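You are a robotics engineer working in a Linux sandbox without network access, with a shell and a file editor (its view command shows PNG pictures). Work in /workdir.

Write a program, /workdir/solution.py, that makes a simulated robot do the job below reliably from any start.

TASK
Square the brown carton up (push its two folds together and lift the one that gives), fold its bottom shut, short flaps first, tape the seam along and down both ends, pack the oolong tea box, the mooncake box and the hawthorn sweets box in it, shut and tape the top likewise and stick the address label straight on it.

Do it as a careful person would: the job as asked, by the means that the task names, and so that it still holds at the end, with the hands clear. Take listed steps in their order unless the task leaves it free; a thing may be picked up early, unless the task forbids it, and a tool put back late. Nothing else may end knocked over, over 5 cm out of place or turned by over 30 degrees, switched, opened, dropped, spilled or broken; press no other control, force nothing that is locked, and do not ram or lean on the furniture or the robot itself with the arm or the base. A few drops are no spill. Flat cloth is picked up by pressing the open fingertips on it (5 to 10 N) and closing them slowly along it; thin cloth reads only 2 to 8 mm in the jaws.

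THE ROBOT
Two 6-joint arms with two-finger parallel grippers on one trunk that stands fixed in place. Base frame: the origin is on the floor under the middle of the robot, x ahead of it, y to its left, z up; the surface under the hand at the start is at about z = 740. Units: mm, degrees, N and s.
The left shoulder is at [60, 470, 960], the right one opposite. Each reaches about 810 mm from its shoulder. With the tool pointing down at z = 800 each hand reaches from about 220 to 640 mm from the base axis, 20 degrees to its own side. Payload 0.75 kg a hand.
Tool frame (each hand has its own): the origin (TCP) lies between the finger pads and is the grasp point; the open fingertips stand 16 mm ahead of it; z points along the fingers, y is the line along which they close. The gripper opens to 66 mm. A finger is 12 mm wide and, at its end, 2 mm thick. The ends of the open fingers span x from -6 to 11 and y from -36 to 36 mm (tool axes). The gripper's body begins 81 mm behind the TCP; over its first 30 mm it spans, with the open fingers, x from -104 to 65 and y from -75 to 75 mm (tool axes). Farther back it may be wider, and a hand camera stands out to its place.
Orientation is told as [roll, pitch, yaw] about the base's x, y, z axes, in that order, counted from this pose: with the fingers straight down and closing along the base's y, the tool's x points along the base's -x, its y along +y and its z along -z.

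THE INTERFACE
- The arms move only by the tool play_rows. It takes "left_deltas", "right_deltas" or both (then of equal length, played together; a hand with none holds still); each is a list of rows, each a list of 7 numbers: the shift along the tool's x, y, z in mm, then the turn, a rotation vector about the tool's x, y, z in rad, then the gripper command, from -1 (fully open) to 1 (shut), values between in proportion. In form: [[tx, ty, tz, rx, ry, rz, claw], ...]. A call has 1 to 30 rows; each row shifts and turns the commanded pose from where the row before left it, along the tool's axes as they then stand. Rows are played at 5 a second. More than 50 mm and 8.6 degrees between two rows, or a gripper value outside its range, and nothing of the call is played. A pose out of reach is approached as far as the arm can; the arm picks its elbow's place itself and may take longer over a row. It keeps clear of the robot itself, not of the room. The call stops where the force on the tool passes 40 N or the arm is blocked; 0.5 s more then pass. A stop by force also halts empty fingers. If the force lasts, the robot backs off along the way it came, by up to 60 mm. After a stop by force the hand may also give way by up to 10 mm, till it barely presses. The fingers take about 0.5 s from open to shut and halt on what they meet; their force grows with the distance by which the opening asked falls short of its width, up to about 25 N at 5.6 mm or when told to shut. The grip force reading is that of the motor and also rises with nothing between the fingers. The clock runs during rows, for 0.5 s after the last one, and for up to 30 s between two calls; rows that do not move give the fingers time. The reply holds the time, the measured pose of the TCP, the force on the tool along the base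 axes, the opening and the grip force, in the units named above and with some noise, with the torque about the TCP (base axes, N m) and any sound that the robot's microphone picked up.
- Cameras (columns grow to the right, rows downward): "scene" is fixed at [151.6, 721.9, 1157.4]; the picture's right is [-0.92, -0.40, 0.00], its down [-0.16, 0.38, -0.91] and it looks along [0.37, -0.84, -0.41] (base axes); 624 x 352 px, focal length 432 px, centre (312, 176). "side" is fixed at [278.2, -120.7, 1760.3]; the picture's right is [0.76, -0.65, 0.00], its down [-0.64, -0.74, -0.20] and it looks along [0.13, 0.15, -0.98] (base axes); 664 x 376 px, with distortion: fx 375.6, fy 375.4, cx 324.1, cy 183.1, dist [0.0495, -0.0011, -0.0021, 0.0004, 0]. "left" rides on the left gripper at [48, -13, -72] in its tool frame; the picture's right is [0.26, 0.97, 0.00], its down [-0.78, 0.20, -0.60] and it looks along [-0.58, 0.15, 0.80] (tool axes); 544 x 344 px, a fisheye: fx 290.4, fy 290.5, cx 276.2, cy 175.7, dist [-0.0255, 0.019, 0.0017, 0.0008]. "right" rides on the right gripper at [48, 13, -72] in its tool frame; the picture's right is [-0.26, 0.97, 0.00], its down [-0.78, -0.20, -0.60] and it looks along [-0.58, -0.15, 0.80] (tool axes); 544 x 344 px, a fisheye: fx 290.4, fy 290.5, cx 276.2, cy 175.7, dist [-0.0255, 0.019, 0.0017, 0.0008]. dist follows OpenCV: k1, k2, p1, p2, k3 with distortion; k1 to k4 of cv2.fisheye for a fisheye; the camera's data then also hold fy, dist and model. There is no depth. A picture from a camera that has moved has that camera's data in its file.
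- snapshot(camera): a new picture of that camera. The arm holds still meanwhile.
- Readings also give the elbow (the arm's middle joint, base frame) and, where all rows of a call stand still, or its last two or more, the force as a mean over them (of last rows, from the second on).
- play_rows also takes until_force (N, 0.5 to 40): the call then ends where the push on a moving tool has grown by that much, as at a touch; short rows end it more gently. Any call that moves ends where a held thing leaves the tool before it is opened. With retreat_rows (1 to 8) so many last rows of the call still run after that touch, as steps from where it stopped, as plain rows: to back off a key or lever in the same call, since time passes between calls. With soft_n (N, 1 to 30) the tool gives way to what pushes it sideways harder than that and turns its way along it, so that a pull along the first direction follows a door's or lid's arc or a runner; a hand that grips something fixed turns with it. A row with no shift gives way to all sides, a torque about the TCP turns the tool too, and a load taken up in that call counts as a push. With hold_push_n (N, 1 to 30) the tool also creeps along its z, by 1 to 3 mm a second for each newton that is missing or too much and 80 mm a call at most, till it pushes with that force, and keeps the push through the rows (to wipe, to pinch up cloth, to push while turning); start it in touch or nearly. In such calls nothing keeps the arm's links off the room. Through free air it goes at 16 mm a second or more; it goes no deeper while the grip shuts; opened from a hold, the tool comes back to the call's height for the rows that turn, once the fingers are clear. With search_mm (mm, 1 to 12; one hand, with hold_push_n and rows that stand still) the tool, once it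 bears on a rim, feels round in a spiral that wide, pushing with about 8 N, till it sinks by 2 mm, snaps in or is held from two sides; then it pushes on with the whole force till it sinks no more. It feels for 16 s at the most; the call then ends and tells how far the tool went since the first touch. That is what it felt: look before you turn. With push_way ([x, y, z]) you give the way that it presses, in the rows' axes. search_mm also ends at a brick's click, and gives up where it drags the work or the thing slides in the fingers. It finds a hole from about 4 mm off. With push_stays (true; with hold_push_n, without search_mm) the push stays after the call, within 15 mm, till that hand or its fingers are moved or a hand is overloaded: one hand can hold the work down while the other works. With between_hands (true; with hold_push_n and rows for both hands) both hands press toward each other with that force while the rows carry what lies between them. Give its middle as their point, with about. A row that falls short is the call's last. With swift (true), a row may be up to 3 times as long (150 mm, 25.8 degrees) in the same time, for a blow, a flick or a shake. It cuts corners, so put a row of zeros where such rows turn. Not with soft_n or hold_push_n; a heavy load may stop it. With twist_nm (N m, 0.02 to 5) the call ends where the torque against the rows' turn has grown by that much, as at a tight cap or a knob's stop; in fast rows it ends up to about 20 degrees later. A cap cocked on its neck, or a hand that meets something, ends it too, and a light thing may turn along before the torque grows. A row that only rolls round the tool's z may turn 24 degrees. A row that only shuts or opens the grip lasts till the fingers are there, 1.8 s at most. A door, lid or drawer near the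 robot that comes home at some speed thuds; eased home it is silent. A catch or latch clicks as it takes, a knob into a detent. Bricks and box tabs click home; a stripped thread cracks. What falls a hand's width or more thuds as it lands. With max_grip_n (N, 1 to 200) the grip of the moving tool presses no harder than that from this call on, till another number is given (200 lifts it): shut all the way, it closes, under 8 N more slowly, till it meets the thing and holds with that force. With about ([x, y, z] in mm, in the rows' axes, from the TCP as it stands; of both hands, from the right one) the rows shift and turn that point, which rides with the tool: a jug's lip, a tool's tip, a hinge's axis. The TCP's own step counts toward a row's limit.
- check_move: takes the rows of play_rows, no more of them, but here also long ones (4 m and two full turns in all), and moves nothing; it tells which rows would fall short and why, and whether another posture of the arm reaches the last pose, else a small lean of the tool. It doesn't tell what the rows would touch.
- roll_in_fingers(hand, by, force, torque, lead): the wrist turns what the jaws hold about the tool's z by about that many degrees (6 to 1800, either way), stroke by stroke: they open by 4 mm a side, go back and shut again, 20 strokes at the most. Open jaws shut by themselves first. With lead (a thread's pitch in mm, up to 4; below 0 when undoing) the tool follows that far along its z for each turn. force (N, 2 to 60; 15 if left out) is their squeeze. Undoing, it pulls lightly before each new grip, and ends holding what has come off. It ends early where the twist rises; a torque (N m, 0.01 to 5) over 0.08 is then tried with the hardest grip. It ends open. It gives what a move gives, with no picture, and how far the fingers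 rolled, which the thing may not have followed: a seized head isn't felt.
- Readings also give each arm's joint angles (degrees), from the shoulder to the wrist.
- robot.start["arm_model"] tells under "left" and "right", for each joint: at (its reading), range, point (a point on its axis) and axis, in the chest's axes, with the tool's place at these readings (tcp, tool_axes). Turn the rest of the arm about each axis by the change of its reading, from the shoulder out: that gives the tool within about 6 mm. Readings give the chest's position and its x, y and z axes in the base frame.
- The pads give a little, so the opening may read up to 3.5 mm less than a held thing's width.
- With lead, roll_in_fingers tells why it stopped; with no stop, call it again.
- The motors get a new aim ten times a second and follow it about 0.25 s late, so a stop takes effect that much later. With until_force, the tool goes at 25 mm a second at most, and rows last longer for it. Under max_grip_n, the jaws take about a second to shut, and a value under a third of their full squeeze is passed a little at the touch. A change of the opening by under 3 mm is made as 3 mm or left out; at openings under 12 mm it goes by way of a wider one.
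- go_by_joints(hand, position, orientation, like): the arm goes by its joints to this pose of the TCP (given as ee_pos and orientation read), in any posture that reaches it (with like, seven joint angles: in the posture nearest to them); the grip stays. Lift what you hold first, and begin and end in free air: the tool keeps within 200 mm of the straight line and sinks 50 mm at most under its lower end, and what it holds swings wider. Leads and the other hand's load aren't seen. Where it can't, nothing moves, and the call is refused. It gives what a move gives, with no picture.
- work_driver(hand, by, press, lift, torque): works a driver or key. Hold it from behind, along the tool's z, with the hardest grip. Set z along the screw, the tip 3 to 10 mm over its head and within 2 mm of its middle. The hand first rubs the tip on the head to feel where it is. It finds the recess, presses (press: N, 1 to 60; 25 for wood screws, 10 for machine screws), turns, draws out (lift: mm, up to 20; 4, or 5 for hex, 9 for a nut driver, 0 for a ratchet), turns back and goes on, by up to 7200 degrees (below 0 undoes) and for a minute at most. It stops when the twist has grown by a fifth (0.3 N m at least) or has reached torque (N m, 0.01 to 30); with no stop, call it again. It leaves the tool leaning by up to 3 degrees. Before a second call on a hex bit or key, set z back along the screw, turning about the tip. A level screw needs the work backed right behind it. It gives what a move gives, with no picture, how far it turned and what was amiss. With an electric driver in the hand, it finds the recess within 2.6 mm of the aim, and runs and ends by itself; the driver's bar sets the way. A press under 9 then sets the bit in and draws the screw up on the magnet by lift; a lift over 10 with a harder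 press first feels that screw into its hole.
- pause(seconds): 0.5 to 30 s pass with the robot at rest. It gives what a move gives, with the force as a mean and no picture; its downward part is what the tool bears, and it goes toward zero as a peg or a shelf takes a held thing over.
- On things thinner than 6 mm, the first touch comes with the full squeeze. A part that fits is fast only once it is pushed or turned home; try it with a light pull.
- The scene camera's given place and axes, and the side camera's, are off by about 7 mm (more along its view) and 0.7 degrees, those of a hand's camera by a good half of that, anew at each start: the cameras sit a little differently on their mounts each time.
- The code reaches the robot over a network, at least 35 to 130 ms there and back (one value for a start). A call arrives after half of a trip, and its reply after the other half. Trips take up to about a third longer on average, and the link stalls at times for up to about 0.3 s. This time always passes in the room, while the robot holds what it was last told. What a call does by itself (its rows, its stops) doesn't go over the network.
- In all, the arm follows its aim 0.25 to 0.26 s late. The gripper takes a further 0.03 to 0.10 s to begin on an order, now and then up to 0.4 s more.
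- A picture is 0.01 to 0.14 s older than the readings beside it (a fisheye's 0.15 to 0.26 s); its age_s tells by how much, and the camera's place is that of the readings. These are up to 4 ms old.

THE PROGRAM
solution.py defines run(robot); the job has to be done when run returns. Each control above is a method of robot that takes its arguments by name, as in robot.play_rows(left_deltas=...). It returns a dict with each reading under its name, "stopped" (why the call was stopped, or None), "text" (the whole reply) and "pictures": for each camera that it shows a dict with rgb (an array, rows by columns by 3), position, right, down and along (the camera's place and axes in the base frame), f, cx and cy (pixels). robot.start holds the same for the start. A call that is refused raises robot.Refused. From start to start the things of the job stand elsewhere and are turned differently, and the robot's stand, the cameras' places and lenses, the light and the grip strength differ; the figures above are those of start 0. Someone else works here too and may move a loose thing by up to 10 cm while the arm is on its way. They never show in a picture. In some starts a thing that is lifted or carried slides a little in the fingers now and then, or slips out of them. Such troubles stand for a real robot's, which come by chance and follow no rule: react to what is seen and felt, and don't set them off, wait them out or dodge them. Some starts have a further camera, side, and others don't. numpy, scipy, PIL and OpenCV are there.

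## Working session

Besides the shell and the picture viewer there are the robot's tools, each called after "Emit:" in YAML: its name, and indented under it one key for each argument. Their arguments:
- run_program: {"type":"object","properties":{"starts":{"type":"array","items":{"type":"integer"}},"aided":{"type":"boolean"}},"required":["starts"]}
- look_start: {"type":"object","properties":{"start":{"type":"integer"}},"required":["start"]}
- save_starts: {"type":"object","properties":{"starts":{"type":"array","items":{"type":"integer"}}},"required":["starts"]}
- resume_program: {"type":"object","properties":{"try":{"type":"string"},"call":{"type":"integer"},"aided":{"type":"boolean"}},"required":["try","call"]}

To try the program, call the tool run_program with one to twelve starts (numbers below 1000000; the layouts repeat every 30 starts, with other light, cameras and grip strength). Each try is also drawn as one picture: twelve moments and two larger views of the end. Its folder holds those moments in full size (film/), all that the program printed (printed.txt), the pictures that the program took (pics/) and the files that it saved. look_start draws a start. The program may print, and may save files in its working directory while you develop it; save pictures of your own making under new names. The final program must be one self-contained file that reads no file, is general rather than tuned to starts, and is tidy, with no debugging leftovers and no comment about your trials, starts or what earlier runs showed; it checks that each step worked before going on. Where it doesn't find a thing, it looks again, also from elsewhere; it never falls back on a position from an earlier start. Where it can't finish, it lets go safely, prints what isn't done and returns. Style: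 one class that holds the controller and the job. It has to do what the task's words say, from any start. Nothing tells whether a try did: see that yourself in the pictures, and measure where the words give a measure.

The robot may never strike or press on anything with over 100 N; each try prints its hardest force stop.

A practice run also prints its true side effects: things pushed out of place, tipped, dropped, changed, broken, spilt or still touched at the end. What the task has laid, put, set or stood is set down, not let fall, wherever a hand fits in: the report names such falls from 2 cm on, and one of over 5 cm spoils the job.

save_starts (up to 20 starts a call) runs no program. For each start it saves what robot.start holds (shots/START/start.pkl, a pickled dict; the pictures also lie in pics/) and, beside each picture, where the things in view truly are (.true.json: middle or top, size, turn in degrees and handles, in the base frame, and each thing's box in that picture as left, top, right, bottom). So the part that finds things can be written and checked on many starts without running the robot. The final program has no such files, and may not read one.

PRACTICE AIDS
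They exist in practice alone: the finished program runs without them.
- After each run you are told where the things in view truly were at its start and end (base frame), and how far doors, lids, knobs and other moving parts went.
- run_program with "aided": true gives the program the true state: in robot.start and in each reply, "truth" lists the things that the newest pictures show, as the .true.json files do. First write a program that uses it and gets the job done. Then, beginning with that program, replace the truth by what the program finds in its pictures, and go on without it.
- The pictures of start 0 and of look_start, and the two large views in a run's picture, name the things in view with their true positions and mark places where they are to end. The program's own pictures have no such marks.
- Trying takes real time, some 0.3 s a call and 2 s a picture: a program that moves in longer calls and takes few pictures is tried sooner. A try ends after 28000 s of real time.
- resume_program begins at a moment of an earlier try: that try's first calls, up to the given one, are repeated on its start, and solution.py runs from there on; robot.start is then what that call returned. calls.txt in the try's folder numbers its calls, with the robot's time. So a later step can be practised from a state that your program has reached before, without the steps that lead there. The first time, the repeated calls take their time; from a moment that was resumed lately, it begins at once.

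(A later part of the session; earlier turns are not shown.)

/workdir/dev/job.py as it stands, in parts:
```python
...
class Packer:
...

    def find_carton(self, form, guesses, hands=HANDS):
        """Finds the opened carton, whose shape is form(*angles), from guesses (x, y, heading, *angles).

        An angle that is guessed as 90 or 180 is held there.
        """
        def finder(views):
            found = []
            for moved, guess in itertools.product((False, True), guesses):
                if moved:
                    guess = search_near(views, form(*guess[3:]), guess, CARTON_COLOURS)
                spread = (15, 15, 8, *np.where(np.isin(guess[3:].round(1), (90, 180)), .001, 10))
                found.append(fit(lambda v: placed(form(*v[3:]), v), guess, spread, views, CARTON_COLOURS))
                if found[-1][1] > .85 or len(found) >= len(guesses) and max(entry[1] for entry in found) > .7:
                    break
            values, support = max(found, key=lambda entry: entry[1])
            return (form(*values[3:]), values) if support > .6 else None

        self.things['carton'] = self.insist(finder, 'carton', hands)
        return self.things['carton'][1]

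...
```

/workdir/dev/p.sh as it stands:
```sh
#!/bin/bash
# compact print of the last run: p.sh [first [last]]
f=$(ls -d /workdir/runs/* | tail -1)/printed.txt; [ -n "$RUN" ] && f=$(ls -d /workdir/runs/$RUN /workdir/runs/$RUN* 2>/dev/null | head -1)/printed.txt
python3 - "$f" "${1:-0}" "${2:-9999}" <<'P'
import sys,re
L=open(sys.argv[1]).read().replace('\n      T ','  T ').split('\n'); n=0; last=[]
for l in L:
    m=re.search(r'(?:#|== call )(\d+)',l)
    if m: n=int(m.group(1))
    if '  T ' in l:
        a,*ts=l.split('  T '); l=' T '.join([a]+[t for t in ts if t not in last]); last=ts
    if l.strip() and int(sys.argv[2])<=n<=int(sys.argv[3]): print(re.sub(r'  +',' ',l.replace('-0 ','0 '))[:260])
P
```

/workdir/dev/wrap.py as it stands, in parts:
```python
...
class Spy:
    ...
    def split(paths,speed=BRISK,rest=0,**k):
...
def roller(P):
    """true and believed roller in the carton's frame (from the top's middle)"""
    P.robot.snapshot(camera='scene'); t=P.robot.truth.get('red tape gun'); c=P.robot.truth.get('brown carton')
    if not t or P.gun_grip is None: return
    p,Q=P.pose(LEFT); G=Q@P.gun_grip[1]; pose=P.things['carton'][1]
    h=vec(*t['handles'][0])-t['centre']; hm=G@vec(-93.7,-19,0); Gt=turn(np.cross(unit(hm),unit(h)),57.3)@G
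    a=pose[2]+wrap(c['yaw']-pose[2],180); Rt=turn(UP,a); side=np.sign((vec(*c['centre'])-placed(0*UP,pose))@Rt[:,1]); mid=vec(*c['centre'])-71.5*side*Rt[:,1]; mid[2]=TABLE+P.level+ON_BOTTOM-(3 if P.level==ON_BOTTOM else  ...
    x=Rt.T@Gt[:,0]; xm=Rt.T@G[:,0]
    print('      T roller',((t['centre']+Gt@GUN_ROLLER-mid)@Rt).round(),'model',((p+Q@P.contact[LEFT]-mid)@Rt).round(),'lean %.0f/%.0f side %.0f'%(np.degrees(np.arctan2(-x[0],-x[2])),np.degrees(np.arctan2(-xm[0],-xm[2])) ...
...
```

```bash
cd /workdir; for s in 4:111:200 11:130:212 12:140:250; do IFS=: read n a b <<<$s; echo "=== $n"; RUN=119_start$n dev/p.sh $a $b | grep -v -E "fit (find_gun|find_box)" | sed 's/find_carton/fc/; s/believed/b/; s/  */ /g' | awk '/fit fc/{n++; if(n>6)next}{print}' | cut -c1-190; done
```

```text
=== 4
== call 111 t=185 stand it on end T 295 88 861 y-100 t90 lw=89
 fit fc [353.6 43.8 46. -2.3 -1.2 0.2 0.9] 0.96
 fit fc [351.9 43.1 47.1 -1.6 80.9 -0.1 84.3] 0.89
 fit fc [344.3 49.8 47.8 90. 90. 90. 90. ] 0.74
 fit fc [344.5 49.1 47.3 11.8 90. 90. 90. ] 0.67
 fit fc [343.9 49.3 48.1 90. 90. 51.4 90. ] 0.68
 fit grip_handle [449. 421.5 13.2] 0.82
 #164 w 24.4 a 0 T roller [-120 -16 -82] b [-94 -8 -74] rot [-8 3 8] carton [-4 5 0]
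 !!#166 ['heard: rip']
 #166 w 24.1 a 0 T roller [-120 -14 -20] b [-97 -6 -10] rot [-6 3 7] carton [-4 5 0]
 #168 w 21.8 a 0 T roller [-90 -31 24] b [-94 -8 28] rot [5 6 -1] carton [-4 5 0]
 #171 w 21.8 a 0 T roller [-79 -13 11] b [-83 -6 9] rot [-4 3 -1] carton [-4 5 0]
 #175 w 21.8 a 0 T roller [-25 -18 12] b [-28 -10 10] rot [-2 4 -1] carton [-4 2 0]
 !!#177 ['heard: snap']
 #179 w 21.8 a -12 T roller [-34 -21 11] b [-35 -20 10] rot [0 3 -1] carton [-4 -3 0]
 #183 w 21.8 a 12 T roller [-30 6 10] b [-32 4 8] rot [-3 4 -1] carton [-4 -7 0]
 #187 w 22.0 a -24 T roller [-30 -18 11] b [-32 -32 8] rot [-1 0 -1] carton [-4 -5 0]
 #191 w 21.8 a 24 T roller [-23 8 9] b [-26 14 7] rot [-1 5 -1] carton [-4 -4 0]
FAIL #194 shut and tape the bottom RuntimeError('the tape does not take on the seam') [('seal', 1737), ('lay_tape', 1645), ('tape_seam', 1616)]
 #194 l 295 -28 1129 lag -1 1 -1 F 2 -3 8 w 21.8 || r 394 1 931 lag 0 -2 1 F 0 0 19 w 31.3 T 289 94 861 y-132 t90 kb=90 kt=3 fb=42 ft=9 lb=90 lw=88 rb=90
Trying to shut and tape the bottom: the tape does not take on the seam
 fit fc [384.9 96. 58.4 90. 90. 90. 90. ] 0.11
=== 11
== call 130 t=232 stand it on end T 293 93 856 y-100 t88 lw=89
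 fit fc [353.7 43.4 46.3 -0.4 -1.2 -3.2 -0.9] 0.59
 fit fc [353.8 43.4 46.4 -0.5 -1.1 -3.3 -1.3] 0.60
 fit fc [355. 45.1 46.4 0.6 0.1 -3.3 6.3] 0.46
 fit fc [355. 45.1 46.4 0.6 0.1 -3.3 6.3] 0.46
 fit fc [354.2 43.4 46.1 -0.9 -0.3 -2.7 0.1] 0.64
 fit fc [354.2 43.4 46.1 -0.9 -0.3 -2.7 0.1] 0.64
FAIL #194 shut and tape the bottom RuntimeError('the carton is not to be seen') [('shut_flaps', 1729), ('find_standing', 1171), ('fc', 1165), ('insist', 813)]
 #194 l 290 367 1043 lag 0 0 0 F 3 0 2 w 65.8 || r 396 81 929 lag 1 -1 -1 F 2 0 18 w 59.3 T 281 111 861 y-135 t90 kb=90 kt=-3 fb=90 ft=8 lb=92 lw=89 rb=91
Trying to shut and tape the bottom: the carton is not to be seen
NOT YET #208 shut and tape the bottom T 282 92 861 y-135 t90 kb=53 fb=53 lb=88 lw=88 rb=88
=== 12
== call 140 t=230 stand it on end T 301 84 861 y-100 t90 lw=89
 fit fc [354.8 45.4 46.1 -1.2 -0.6 -0.9 -0.2] 0.94
 fit fc [351.5 44.4 45.9 -1.3 85.1 -0. 86. ] 0.90
 fit fc [344.7 51.6 47. 90. 90. 90. 90. ] 0.76
 fit fc [346.3 49.7 45.3 6.2 90. 90. 90. ] 0.65
 fit fc [345.3 50.3 46.5 90. 90. -0.1 90. ] 0.61
 fit grip_handle [450.9 320.1 -2.3] 0.84
 !!#190 ['stopped in row 13 (left hand): the held thing left the tool; the commanded pose is now the measured one']
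 fit grip_handle [476.3 272.6 351.8] 0.88
 #214 w 22.8 a 0 T roller [-118 -23 -88] b [-99 -5 -74] rot [2 5 6] carton [3 -2 -0]
 #216 w 23.0 a 0 T roller [-112 -25 -88] b [-90 -7 -73] rot [0 5 6] carton [4 -2 -0]
 #218 w 23.3 a 0 T roller [-111 -22 -88] b [-85 -8 -73] rot [-2 4 7] carton [6 -2 -0]
 #220 w 21.8 a 0 T roller [-112 -33 -19] b [-96 -8 -7] rot [5 7 1] carton [12 -2 1]
 #223 w 22.3 a -13 T roller [-110 -49 -88] b [-88 -20 -73] rot [8 7 3] carton [12 -2 1]
 #225 w 23.0 a -13 T roller [-111 -44 -91] b [-81 -22 -73] rot [0 7 6] carton [12 -2 1]
 #227 w 23.3 a -13 T roller [-111 -41 -92] b [-79 -23 -73] rot [-1 6 7] carton [12 -2 1]
 #229 w 21.8 a -13 T roller [-110 -49 -20] b [-94 -21 -7] rot [7 8 -0] carton [14 -3 2]
 #232 w 22.1 a 13 T roller [-112 -19 -91] b [-89 5 -74] rot [5 8 3] carton [14 -3 2]
 #234 w 22.8 a 13 T roller [-113 -27 -94] b [-82 4 -76] rot [8 9 5] carton [14 -3 2]
 #236 w 23.0 a 13 T roller [-111 -23 -95] b [-80 4 -75] rot [1 8 6] carton [13 -2 1]
 #238 w 21.8 a 13 T roller [-111 -26 -27] b [-96 7 -11] rot [6 10 0] carton [13 -2 1]
 #241 w 22.1 a -26 T roller [-109 -67 -95] b [-85 -34 -76] rot [5 10 3] carton [13 -2 1]
 !!#243 ['left hand out of reach, approached as far as the arm can: row 1 (row 1: the arm would meet the other arm; short by 5.0 mm and 1.0 degrees)']
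 !!#244 ['right hand out of reach, approached as far as the arm can: row 4 (row 4: the arm would meet the other arm; short by 5.0 mm and 1.0 degrees)']
 #244 w 22.6 a -26 T roller [-109 -69 -95] b [-81 -34 -76] rot [5 10 4] carton [13 -2 1]
FAIL #245 shut and tape the bottom RuntimeError('the arm was stopped (out of reach)') [('seal', 1737), ('lay_tape', 1641), ('tape_near_end', 1574), ('go', 683)]
 #245 l 286 -79 1029 lag 0 0 0 F -3 -7 -6 w 22.6 || r 396 82 931 lag 0 0 0 F 5 6 15 w 59.8 T 302 108 861 y-132 t90 kb=90 fb=90 ft=3 lb=90 lw=92 rb=90
Trying to shut and tape the bottom: the arm was stopped (out of reach)
 !!#247 ['left hand out of reach, approached as far as the arm can: row 1 (row 1: the arm would meet the other arm; short by 24.0 mm and 2.0 degrees)']
 fit fc [329.6 51.1 29.3 90. 90. 90. 90. ] 0.04
```

```bash
cd /workdir; for s in 18:130:190 14:385:620; do IFS=: read n a b <<<$s; echo "=== $n"; RUN=119_start$n dev/p.sh $a $b | grep -v -E "fit (find_gun|find_box)" | sed 's/find_carton/fc/; s/believed/b/; s/  */ /g' | awk '/fit fc/{n++; if(n>9)next}{print}' | cut -c1-190; done
```

```text
=== 18
== call 130 t=206 stand it on end T 300 93 861 y-100 t90 lw=90
 fit fc [350.4 44.3 45.3 -4.1 -4.1 -1.1 -2.2] 0.89
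 fit fc [348.2 40.3 43.6 -1.5 41.1 -1.6 86.6] 0.86
 fit fc [349. 40.3 43.3 -1.2 65.9 -1.7 86.4] 0.85
 fit fc [349.4 41.1 43.1 -1.5 62.9 -1.5 86.5] 0.88
FAIL #175 shut and tape the bottom RuntimeError('the short flaps do not stay down') [('seal', 1735), ('shut_flaps', 1720)]
 #175 l 320 248 1064 lag -1 0 -1 F 3 -2 2 w 65.7 || r 320 -247 1064 lag 0 1 -1 F 3 2 2 w 65.7 T 294 99 861 y-135 t90 lb=86 lw=87 rb=88
Trying to shut and tape the bottom: the short flaps do not stay down
 fit fc [349.5 42. 43.5 90. 90. 90. 90. ] 0.61
 fit fc [349.5 41.1 43.2 -1.7 62.8 -1.4 87. ] 0.86
NOT YET #189 shut and tape the bottom
 fit fc [350.8 41.7 42.8 -1.7 38.9 -1.5 86.6] 0.85
 fit fc [350.2 42.3 43.1 -2.9 20.3 -0.9 85.9] 0.85
 fit fc [350.8 41.7 42.9 -1.8 35.5 -1.3 41.4] 0.81
=== 14
== call 385 t=623 pack the hawthorn sweets box T hawthorn sweets box [361.0, -44.0, 800.0] yaw=143.0 tilt=3 foot_top_z=[783.0, 818.0]
 fit fc [352.9 45.5 46.4 -67.5 2. -51.6 1.1] 0.91
 fit fc [353. 46.5 46.6 -67.3 86. -51.5 123. ] 0.93
 fit fc [350.5 56.3 45.9 90. 90. 90. 90. ] 0.91
 fit grip_handle [556.6 359. 354.9] 0.83
 !!#437 ['heard: rip']
 #437 w 23.2 a 0 T roller [-113 -7 -76] b [-100 -4 -72] rot [2 1 6] carton [-7 -6 -2]
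 !!#439 ['heard: rip, snap, rip']
 #439 w 23.0 a 0 T roller [-115 -2 -15] b [-99 -4 -11] rot [-2 1 6] carton [-7 -6 -2]
 #441 w 21.6 a 0 T roller [-90 -15 21] b [-96 -6 22] rot [4 3 -0] carton [-7 -6 -2]
 !!#444 ['heard: rip']
 #444 w 21.6 a 0 T roller [-75 -3 13] b [-83 -3 9] rot [0 1 -1] carton [-7 -6 -2]
 !!#448 ['heard: rip, rip']
 #448 w 21.6 a 0 T roller [-22 -5 12] b [-28 -8 9] rot [0 1 -1] carton [-7 -6 -2]
 !!#450 ['heard: rip, rip']
 #450 w 21.6 a 0 T roller [36 -6 12] b [29 -7 9] rot [2 1 -1] carton [-7 -6 -2]
 !!#452 ['heard: rip']
 #452 w 21.6 a 0 T roller [94 -2 12] b [87 -7 8] rot [-1 1 -1] carton [-7 -6 -2]
 #457 w 24.4 a 0 T roller [89 -11 9] b [89 -22 -22] rot [-5 -2 7] carton [-7 -6 -2]
 !!#459 ['heard: snap']
 !!#462 ['heard: rip, rip']
 #462 w 21.6 a 0 T roller [92 -8 13] b [83 -11 10] rot [0 2 -2] carton [-7 -6 -2]
 #465 w 24.2 a 0 T roller [86 -20 8] b [89 -34 -22] rot [-4 -3 7] carton [-8 -6 -2]
 !!#467 ['heard: rip, snap']
 !!#470 ['heard: rip, rip']
 #470 w 21.6 a 0 T roller [95 0 12] b [85 -13 14] rot [1 -1 -2] carton [-8 -6 -2]
 !!#473 ['heard: rip']
 #473 w 22.3 a 0 T roller [120 20 -64] b [111 -6 -50] rot [4 -7 -5] carton [-8 -6 -2]
 !!#475 ['heard: snap']
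 fit fc [347.8 48.5 45.4 90. 90. 90. 90. ] 0.89
NOT YET #516 shut and tape the top T 297 94 792 y44 t90 kb=90 kt=90 fb=90 ft=90 lb=89 lt=90 lw=89 rb=89 rt=90
 fit fc [347.5 50.3 45.9 90. 90. 90. 90. ] 0.89
 fit grip_handle [564.5 354.9 -2.2] 0.81
 !!#545 ['heard: rip']
 #545 w 23.2 a 0 T roller [-113 -7 -76] b [-98 -3 -71] rot [4 1 6] carton [-6 -5 -2]
 !!#547 ['heard: rip, snap, rip']
 #547 w 23.0 a 0 T roller [-115 -5 -17] b [-98 -4 -11] rot [3 0 6] carton [-6 -5 -2]
 #549 w 21.6 a 0 T roller [-90 -14 21] b [-95 -5 22] rot [5 3 -0] carton [-6 -5 -2]
 !!#552 ['heard: rip']
 #552 w 21.6 a 0 T roller [-75 -1 14] b [-81 -2 11] rot [-1 0 -1] carton [-6 -5 -2]
 !!#556 ['heard: rip, rip']
 #556 w 21.6 a 0 T roller [-20 -5 12] b [-27 -7 9] rot [1 0 -1] carton [-7 -6 -2]
 !!#558 ['heard: rip, rip']
 #558 w 21.6 a 0 T roller [39 -5 12] b [30 -7 9] rot [1 0 -2] carton [-7 -6 -2]
 !!#560 ['heard: rip']
 #560 w 21.6 a 0 T roller [97 -3 12] b [88 -6 8] rot [1 0 -2] carton [-7 -6 -2]
 #565 w 24.2 a 0 T roller [87 -19 10] b [89 -32 -21] rot [-4 -3 7] carton [-7 -6 -2]
 !!#567 ['heard: snap']
 !!#570 ['heard: rip, rip']
 #570 w 21.6 a 0 T roller [98 -2 12] b [88 -8 9] rot [-1 0 -2] carton [-7 -6 -2]
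 !!#573 ['heard: rip']
 #573 w 24.4 a 0 T roller [88 8 10] b [91 -7 -23] rot [-5 -3 8] carton [-7 -6 -2]
 !!#575 ['heard: snap']
 fit fc [344.6 43. 44.8 90. 90. 90. 90. ] 0.87
NOT YET #617 shut and tape the top T 294 89 792 y44 t90 kb=90 kt=90 fb=90 ft=90 lb=89 lt=90 lw=89 rb=89 rt=90
 fit fc [344.6 44.7 45.2 90. 90. 90. 90. ] 0.90
 fit grip_handle [563.4 356.3 -2.5] 0.80
```

```bash
cd /workdir; cat > /tmp/stat.py <<'E'
import re,glob,sys,numpy as np
np.set_printoptions(precision=0,suppress=True,linewidth=200)
for pat in sys.argv[1:]:
  for d in sorted(glob.glob('/workdir/runs/'+pat)):
    t=open(d+'/printed.txt').read()
    for seg in t.split('fit grip_handle')[1:]:
        R=[(float(m[0]),int(m[1]),*[np.array(x.split(),float) for x in m[2:]]) for m in re.findall(r'#\d+ w ([\d.]+) a (-?\d+)\s+T roller \[(.*?)\] believed \[(.*?)\] rot \[(.*?)\] carton \[(.*?)\]',seg)]
        if not R: continue
        top=[r for r in R if 5<r[2][2]<16 and -85<r[2][0]<100 and r[3][2]>0]; far=[r for r in R if r[3][2]<-15 and r[3][0]>60]; near=[r for r in R if r[3][0]<-70 and r[3][2]<-50]
        f=lambda r:'%s %s'%((r[2]-r[3]+(*r[5][:2],0)).round()+0,r[4]+0)
        print(d[-11:].ljust(11),'near%d y%3d'%(len(near),near[0][2][1]),f(near[0]).ljust(34),('top y%3d %s'%(top[1][2][1],f(top[1]))).ljust(42) if len(top)>1 else '',('far%d %s'%(len(far),far[0][2])) if far else '','snap' if 'snap, rip' in seg[:900] else '')
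E
python3 /tmp/stat.py '114_*' '119_*' | sed 's/\. / /g; s/\.\]/]/g; s/\[ */[/g; s/  */ /g'
```

```text
/114_start0 near1 y -9 [-19 -4 -11] [-6 0 7] top y -8 [9 1 1] [-3 -1 -1] far1 [116 -7 -78] 
/114_start0 near1 y -3 [-22 -3 -7] [-7 -1 8] top y -2 [9 1 2] [-1 -1 -1] far1 [122 10 -75] snap
114_start10 near1 y-17 [-22 -8 -9] [-5 2 8] top y-13 [8 -2 1] [-2 1 -2] far3 [118 -22 -79] 
114_start10 near1 y -6 [-25 -1 -2] [-6 0 8] top y -6 [6 4 2] [-1 0 -1] far1 [122 2 -69] snap
/114_start2 near2 y -3 [-15 3 -5] [-7 0 7] top y 2 [8 8 1] [-4 -1 0] far1 [119 3 -69] 
/114_start2 near1 y -4 [-18 -2 -2] [-4 1 8] top y 5 [9 13 3] [-4 -2 -1] far1 [120 11 -63] snap
/114_start3 near1 y -9 [-22 -1 -3] [-2 1 7] top y -1 [4 6 2] [-2 0 -1] far1 [118 7 -63] 
/114_start3 near1 y 0 [-20 -1 0] [-4 1 6] top y 2 [2 6 3] [-2 0 -1] far1 [119 6 -59] snap
/114_start5 near2 y -6 [-23 4 -9] [-5 1 7] top y -5 [1 8 2] [-2 -1 -1] far1 [118 3 -77] 
/114_start6 near1 y -8 [-18 -6 -9] [-3 1 7] top y 1 [6 6 1] [-4 -1 -1] far1 [120 5 -62] 
/114_start6 near1 y -4 [-20 -4 -5] [-6 1 7] top y -1 [7 6 2] [-2 -2 -1] far1 [119 5 -57] snap
/114_start8 near1 y -5 [-26 7 -10] [-5 0 7] top y -5 [3 9 2] [-1 -1 -2] far1 [117 -2 -66] 
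/114_start8 near1 y -4 [-28 6 -6] [-8 0 8] top y -2 [3 11 3] [-1 -2 -2] far1 [121 10 -63] snap
/114_start9 near2 y -8 [-28 2 -8] [-3 1 8] top y 1 [-3 14 2] [-1 -2 0] far1 [118 5 -68] 
/114_start9 near2 y -2 [-29 4 -4] [-5 0 7] top y 1 [-3 12 2] [-4 -1 0] far1 [121 13 -67] snap
/119_start1 near2 y-20 [-22 -14 -6] [3 5 6] top y-10 [2 0 1] [1 1 -2] far3 [114 -25 -84] 
/119_start1 near1 y-14 [-25 -8 -4] [-1 3 7] top y -5 [4 4 4] [0 0 -2] far1 [120 -9 -69] snap
119_start12 near11 y-23 [-16 -20 -14] [2 5 6] 
119_start14 near1 y-10 [-21 -4 -7] [5 0 6] top y -7 [-1 1 1] [-1 -1 -1] far1 [116 -13 -72] 
119_start14 near1 y -7 [-20 -9 -4] [2 1 6] top y -5 [-1 -3 3] [0 1 -1] far3 [89 -11 9] snap
119_start14 near1 y -7 [-21 -9 -5] [4 1 6] top y -5 [0 -4 3] [1 0 -1] far2 [87 -19 10] snap
119_start14 near1 y -6 [-23 -6 0] [3 -1 6] top y-10 [1 -7 3] [1 0 -1] far2 [84 -1 12] snap
119_start15 near1 y 0 [-24 11 -3] [-7 1 8] top y 1 [6 14 1] [1 0 -1] far1 [117 -4 -70] 
119_start15 near1 y 2 [-30 10 -3] [-8 0 9] top y 5 [5 18 2] [-2 -1 -1] far1 [122 7 -65] snap
119_start16 near1 y-13 [-28 -8 -10] [-1 4 7] top y -4 [-2 1 2] [-3 1 -1] far1 [117 -14 -80] 
119_start16 near1 y-17 [-28 -16 -5] [0 4 7] top y -7 [-2 -3 3] [2 1 -1] far1 [118 -14 -75] snap
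119_start25 near1 y -5 [-25 6 -5] [-10 1 8] top y -6 [6 10 2] [-1 0 -1] far1 [118 -4 -73] 
119_start25 near1 y -7 [-25 2 -2] [-7 1 8] top y -2 [8 12 2] [0 -1 -2] far1 [120 1 -69] snap
119_start26 near2 y-13 [-14 -5 -5] [1 1 6] top y -7 [7 -3 2] [-2 1 -1] far1 [115 -16 -72] 
119_start26 near2 y-12 [-15 -8 -2] [-1 0 6] top y-16 [5 -7 3] [-3 2 -1] far1 [112 -12 2] snap
119_start26 near2 y-14 [-13 -8 -4] [-5 1 6] top y-16 [9 -7 3] [-2 2 -1] far2 [119 -24 -73] snap
/119_start4 near1 y-16 [-30 -3 -8] [-8 3 8] top y-18 [-1 -6 2] [-2 4 -1] 
```

```bash
cd /workdir; cat dev/src/10_vision.py
```

```text
# ------------------------------------------------------------------------------------ vision
# A shape is an array of quadrilaterals, each wound anticlockwise as seen from outside.

TABLE_TOP, CARD, TAPE, YELLOW, RED, GREEN, GREY, DARK, WHITE, UNSEEN = range(10)
# Logarithms of red and blue over green, relative to the table top, of the first seven colours.
TINTS = np.array([(0, 0), (.38, -.2), (.57, -.47), (.42, -.8), (1, 0), (-.3, -.15), (.16, .11)])
CARTON_COLOURS = (CARD, TAPE)
NEARBY = (10, 5, 3)  # pixels by which an edge is looked for, round by round
CELL = 4.0
PLAN = np.stack(np.meshgrid(np.arange(120, 900, CELL), np.arange(-640, 680, CELL), indexing='ij'), -1)
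BLOCK_FACES = np.array([(0, 1, 3, 2), (4, 6, 7, 5), (0, 4, 5, 1), (2, 3, 7, 6), (0, 2, 6, 4), (1, 5, 7, 3)])


def corners(*spans):
    return np.array(list(itertools.product(*spans)), float)


def block(xs, ys, zs):
    return corners(xs, ys, zs)[BLOCK_FACES]


def disc(centre, radius, side=1):
    """A level disc that faces up (side 1) or down (side -1)."""
    rim = centre + radius * np.array([heading(side * 15 * i) for i in range(25)])
    return np.array([(centre, *rim[i:i + 3]) for i in range(0, 24, 2)])


def project(view, points):
    """The pixels at which a view shows points."""
    local = (points - view['eye']) @ view['axes']
    radius = norm(local[..., :2]) + 1e-9
    k = view.get('dist')
    if view.get('model') == 'fisheye':
        slant = np.minimum(np.arctan2(radius, local[..., 2]), 1.5)
        flat = local[..., :2] * (slant * np.polyval([*k[::-1], 1], slant ** 2) / radius)[..., None]
    else:
        flat = local[..., :2] / np.maximum(local[..., 2], radius / 2)[..., None]
        if k is not None:
            x, y, r2 = flat[..., 0], flat[..., 1], norm(flat) ** 2
            gain = np.polyval([k[4], k[1], k[0], 1], r2)
            flat = np.stack([x * gain + 2 * k[2] * x * y + k[3] * (r2 + 2 * x * x),
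                             y * gain + 2 * k[3] * x * y + k[2] * (r2 + 2 * y * y)], -1)
    return flat * (view['f'], view.get('fy', view['f'])) + (view['cx'], view['cy'])


def lookup(image, pixels, outside, order=0):
    return map_coordinates(image, np.moveaxis(pixels[..., ::-1], -1, 0), order=order, cval=outside)


def plan_at(height):
    return np.dstack([PLAN, np.full(PLAN.shape[:2], TABLE + height)])


def cells(points):
    """The (column, row) places of points on the plan."""
    return ((points[..., :2] - PLAN[0, 0]) / CELL)[..., ::-1]


def sort_colours(view, usual):
    """Names the colour of each pixel, with the table top as the reference.

    usual is the table's tint and brightness in the camera's last picture, or None. Returns
    them for this picture.
    """
    logs = np.log(cv2.GaussianBlur(view['rgb'].astype(np.float32), (0, 0), 1) + 4)
    tones = np.dstack([logs[..., 0] - logs[..., 1], logs[..., 2] - logs[..., 1], logs[..., 1]])
    pixels = project(view, plan_at(0)[42:112, 40:280])
    seen = np.column_stack([lookup(tones[..., i], pixels, np.nan).ravel() for i in range(3)])
    seen = seen[np.isfinite(seen[:, 0])]
    if usual is None:
        seen = seen[seen[:, 2] > np.percentile(seen[:, 2], 80) - .6]
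        usual = np.median(seen[seen[:, 0] < np.percentile(seen[:, 0], 30)], 0)
    for _ in range(5):
        alike = (norm(seen[:, :2] - usual[:2]) < .08) & (np.abs(seen[:, 2] - usual[2]) < .5)
        if alike.sum() > 150:
            usual = np.median(seen[alike], 0)
    tones -= usual
    colour = norm(tones[:, :, None, :2] - TINTS).argmin(2).astype(np.uint8)
    colour[(colour == GREY) & (tones[..., 2] > .1)] = WHITE
    colour[((colour == GREY) & (tones[..., 2] < -.35)) | (logs.max(2) < usual[2] - 1.3)] = DARK
    view['colour'] = colour
    view['light'] = ((view['rgb'] + 4.0) / np.exp(usual[2] + vec(usual[0], 0, usual[1]))).astype(np.float32)
    return usual


def screens(colours):
    """The colours of what may hide a thing of these colours: the robot, and the carton."""
    return (DARK, UNSEEN) if CARD in colours else (DARK, UNSEEN, CARD)


def share(views, height, colours):
    """For each cell of the plan at a height, the share of the views that show these colours."""
    plane = plan_at(height)
    seen = np.array([lookup(view['colour'], project(view, plane), UNSEEN) for view in views])
    hits = np.isin(seen, colours)
    return (hits.sum(0) / ((hits | ~np.isin(seen, screens(colours))).sum(0) + .3)).astype(np.float32)


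def footprint(shape, margin=0):
    """The cells of the plan that lie under a shape or within a margin of it."""
    mask = np.zeros(PLAN.shape[:2], np.uint8)
    for quad in cells(shape):
        cv2.fillPoly(mask, [np.int32(quad * 16)], 1, shift=4)
    return room(mask > 0) <= margin


def room(taken):
    """For each cell of the plan, the distance to the nearest one that is taken."""
    return CELL * distance_transform_edt(~taken)


def stencil(shape, angle, radius):
    """The cells that a shape covers when turned by angle, in a square of so many cells a side."""
    mask = np.zeros((2 * radius + 1,) * 2, np.uint8)
    for quad in shape @ turn(UP, angle).T:
        cv2.fillPoly(mask, [np.int32((quad[:, 1::-1] / CELL + radius) * 16)], 1, shift=4)
    return mask


def search(parts, angles, allowed=True):
    """The pose at which (shape, plan of shares) parts match best, and its score up to 1."""
    radius = int(max(norm(shape[..., :2]).max() for shape, _ in parts) / CELL) + 6
    best = None, -np.inf
    for angle in angles:
        score = 0
        for shape, shares in parts:
            inside = stencil(shape, angle, radius)
            around = cv2.dilate(inside, np.ones((9, 9), np.uint8)) - inside
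            kernel = inside / inside.sum() - .5 * around / around.sum()
            score = score + cv2.filter2D(shares, -1, kernel, borderType=cv2.BORDER_CONSTANT) / len(parts)
        score = np.where(allowed, score, -1)
        cell = np.unravel_index(score.argmax(), score.shape)
        if score[cell] > best[1]:
            best = vec(*PLAN[cell], angle), score[cell]
    return best


def search_near(views, shape, pose, colours):
    """The pose near a given one at which the views show the corners of a shape in its colours."""
    points = np.unique(shape.reshape(-1, 3).round(-1), axis=0) * (.9, .9, .95)
    shifts = corners(np.arange(-140, 141, 14), np.arange(-140, 141, 14), (0,))
    best = None, -np.inf
    for angle in pose[2] + np.arange(-48, 49, 12):
        spots = placed(points, (*pose[:2], angle)) + shifts[:, None]
        seen = np.concatenate([lookup(view['colour'], project(view, spots), DARK) for view in views], 1)
        score = np.isin(seen, colours).sum(1) + (seen == DARK).sum(1) / 2
        if score.max() > best[1]:
            best = vec(*pose[:2] + shifts[score.argmax(), :2], angle, *pose[3:]), score.max()
    return best[0]


def showing(views, shape, colours):
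    """The views in which these colours fill a good part of the place of a shape."""
    mix = np.random.default_rng(0).dirichlet(np.ones(4), 30)
    points = (mix @ shape).reshape(-1, 3)
    filled = vec(*(np.isin(lookup(view['colour'], project(view, points), UNSEEN), colours).mean() for view in views))
    return [view for view, part in zip(views, filled) if part >= .6 * filled.max()]


def outline(view, shape):
    """Points on the outline of a shape in a view: (first corner, second corner, part of the way
    between them), their pixels, and the outward normals there."""
    normals = np.cross(shape[:, 2] - shape[:, 0], shape[:, 3] - shape[:, 1])
    faces = np.flatnonzero((normals * (view['eye'] - shape[:, 0])).sum(1) > 0)
    first = 4 * faces[:, None] + (0, 1, 2, 3)
    second = np.roll(first, -1, 1)
    points = shape.reshape(-1, 3)
    steps = np.linspace(0, 1, 6, endpoint=False)[:, None]
    rims = project(view, points[first][:, :, None] * (1 - steps) + points[second][:, :, None] * steps)
    covered = np.zeros([2 * size for size in view['colour'].shape], np.uint8)
    for rim in rims:
        cv2.fillPoly(covered, [np.int32(rim.reshape(-1, 2) * 32)], 1, shift=4)
    first, second = first.ravel(), second.ravel()
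    counts = np.round(norm(project(view, points[first]) - project(view, points[second])) / 6).astype(int)
    part = np.concatenate([(np.arange(count) + .5) / max(count, 1) for count in (0, *counts)])[:, None]
    first, second = np.repeat(first, counts), np.repeat(second, counts)
    pixels, further = (project(view, points[first] * (1 - t) + points[second] * t) for t in (part, part + 1e-3))
    normals = (further - pixels)[:, ::-1] * (-1, 1) / (norm(further - pixels)[:, None] + 1e-12)
    free = np.all([lookup(covered, 2 * (pixels + normals * out), 1) == 0 for out in (1, 4)], 0)
    return (first[free], second[free], part[free]), pixels[free], normals[free]


def match_outline(view, shape, colours, reach):
    """Looks up to reach pixels across the outline of a shape for the edge of these colours.

    Returns the outline points that found one, the edge's pixels, the normals, and the number
    of outline points that nothing hides.
    """
    points, pixels, normals = outline(view, shape)
    steps = np.arange(-reach - 5, reach + 5.1, .5)
    across = pixels[:, None] + normals[:, None] * steps[:, None]
    seen = lookup(view['colour'], across, DARK)
    inside = np.isin(seen, colours)
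    if WHITE in colours:
        weights, beyond = np.full(3, .1), ~inside
    else:
        weights = np.exp(np.insert(TINTS[colours[0]], 1, 0))
        weights, beyond = unit(weights - weights.mean()), ~inside & (seen != DARK)
    contrast = lookup(view['light'] @ np.float32(weights), across, 0, order=1)
    fall = -gaussian_filter1d(contrast, 2, axis=1, order=1)
    fall *= np.roll(inside, 5, 1) & np.roll(beyond, -5, 1) & np.roll(beyond, -8, 1) & (np.abs(steps) <= reach)
    best = (fall * np.exp(-(steps / reach) ** 2)).argmax(1)
    rows = np.arange(len(best))
    found = fall[rows, best] > .006
    middle = len(steps) // 2
    shown = found | ~np.isin(seen[:, [middle - 6, middle + 6]], screens(colours)).any(1)
    return [part[found] for part in points], across[rows, best][found], normals[found], shown.sum()


def fit_together(shapes_of, guess, spread, views, palette, reaches):
    """Fits the values of some shapes so that the outline of each follows the edges of its colours.

    Returns the values and the share of the visible outlines that agrees with them.
    """
    guess = np.asarray(guess, float)

    def match(view, shapes, reach):
        found, shown, before = [], 0, 0
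        for shape, colours in zip(shapes, palette):
            (first, second, part), pixels, normals, count = match_outline(view, shape, colours, reach)
            found.append((first + before, second + before, part, pixels, normals))
            shown, before = shown + count, before + 4 * len(shape)
        return [np.concatenate(column) for column in zip(*found)], shown

    def misses(values):
        points = np.concatenate(shapes_of(values)).reshape(-1, 3)
        return np.concatenate([
            ((project(view, points[first] * (1 - part) + points[second] * part) - pixels) * normals).sum(1)
            for view, ((first, second, part, pixels, normals), _) in zip(views, matches)])

    scaled = np.zeros(len(guess))
    for reach in reaches:
        shapes = shapes_of(guess + scaled * spread)
        matches = [match(view, shapes, reach) for view in views]
        scaled = least_squares(lambda s: np.r_[misses(guess + s * spread), s], scaled, loss='cauchy',
                               f_scale=max(1, reach / 4), max_nfev=8, xtol=1e-4, ftol=1e-4).x
    values = guess + scaled * spread
    return values, (np.abs(misses(values)) < 1.5).sum() / (sum(shown for _, shown in matches) + 5)


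def fit(shape_of, guess, spread, views, colours, reaches=(20, 10, 5, 3)):
    return fit_together(lambda values: [shape_of(values)], guess, spread, views, [colours], reaches)
```

```bash
cd /workdir; ls dev dev/src; wc -l dev/src/*; cat solution.py; nproc
```

```text
dev:
__pycache__
build.py
cal.py
camerr.py
d.sh
design.py
dry.py
dry2.py
dry3.py
ed.py
errfit.py
geo.py
job.py
lay.py
lay2.py
lib.py
mont.py
p.sh
pnp.py
pre.py
reach.py
s.sh
sq.py
src
src_105
st
st2
st2_old
t.py
tl.py
tp.py
viz.py
wrap.py

dev/src:
00_base.py
10_vision.py
20_things.py
30_core.py
40_table.py
50_carton.py
60_tape.py
70_pack.py
80_label.py
90_job.py
   192 dev/src/00_base.py
   244 dev/src/10_vision.py
   109 dev/src/20_things.py
   313 dev/src/30_core.py
   287 dev/src/40_table.py
   299 dev/src/50_carton.py
   301 dev/src/60_tape.py
    69 dev/src/70_pack.py
    81 dev/src/80_label.py
    77 dev/src/90_job.py
  1972 total
import sys; sys.path.insert(0,'/workdir/dev')
from wrap import *
def run(robot):
    P=begin(robot); whole(P,patience=2)
2
```

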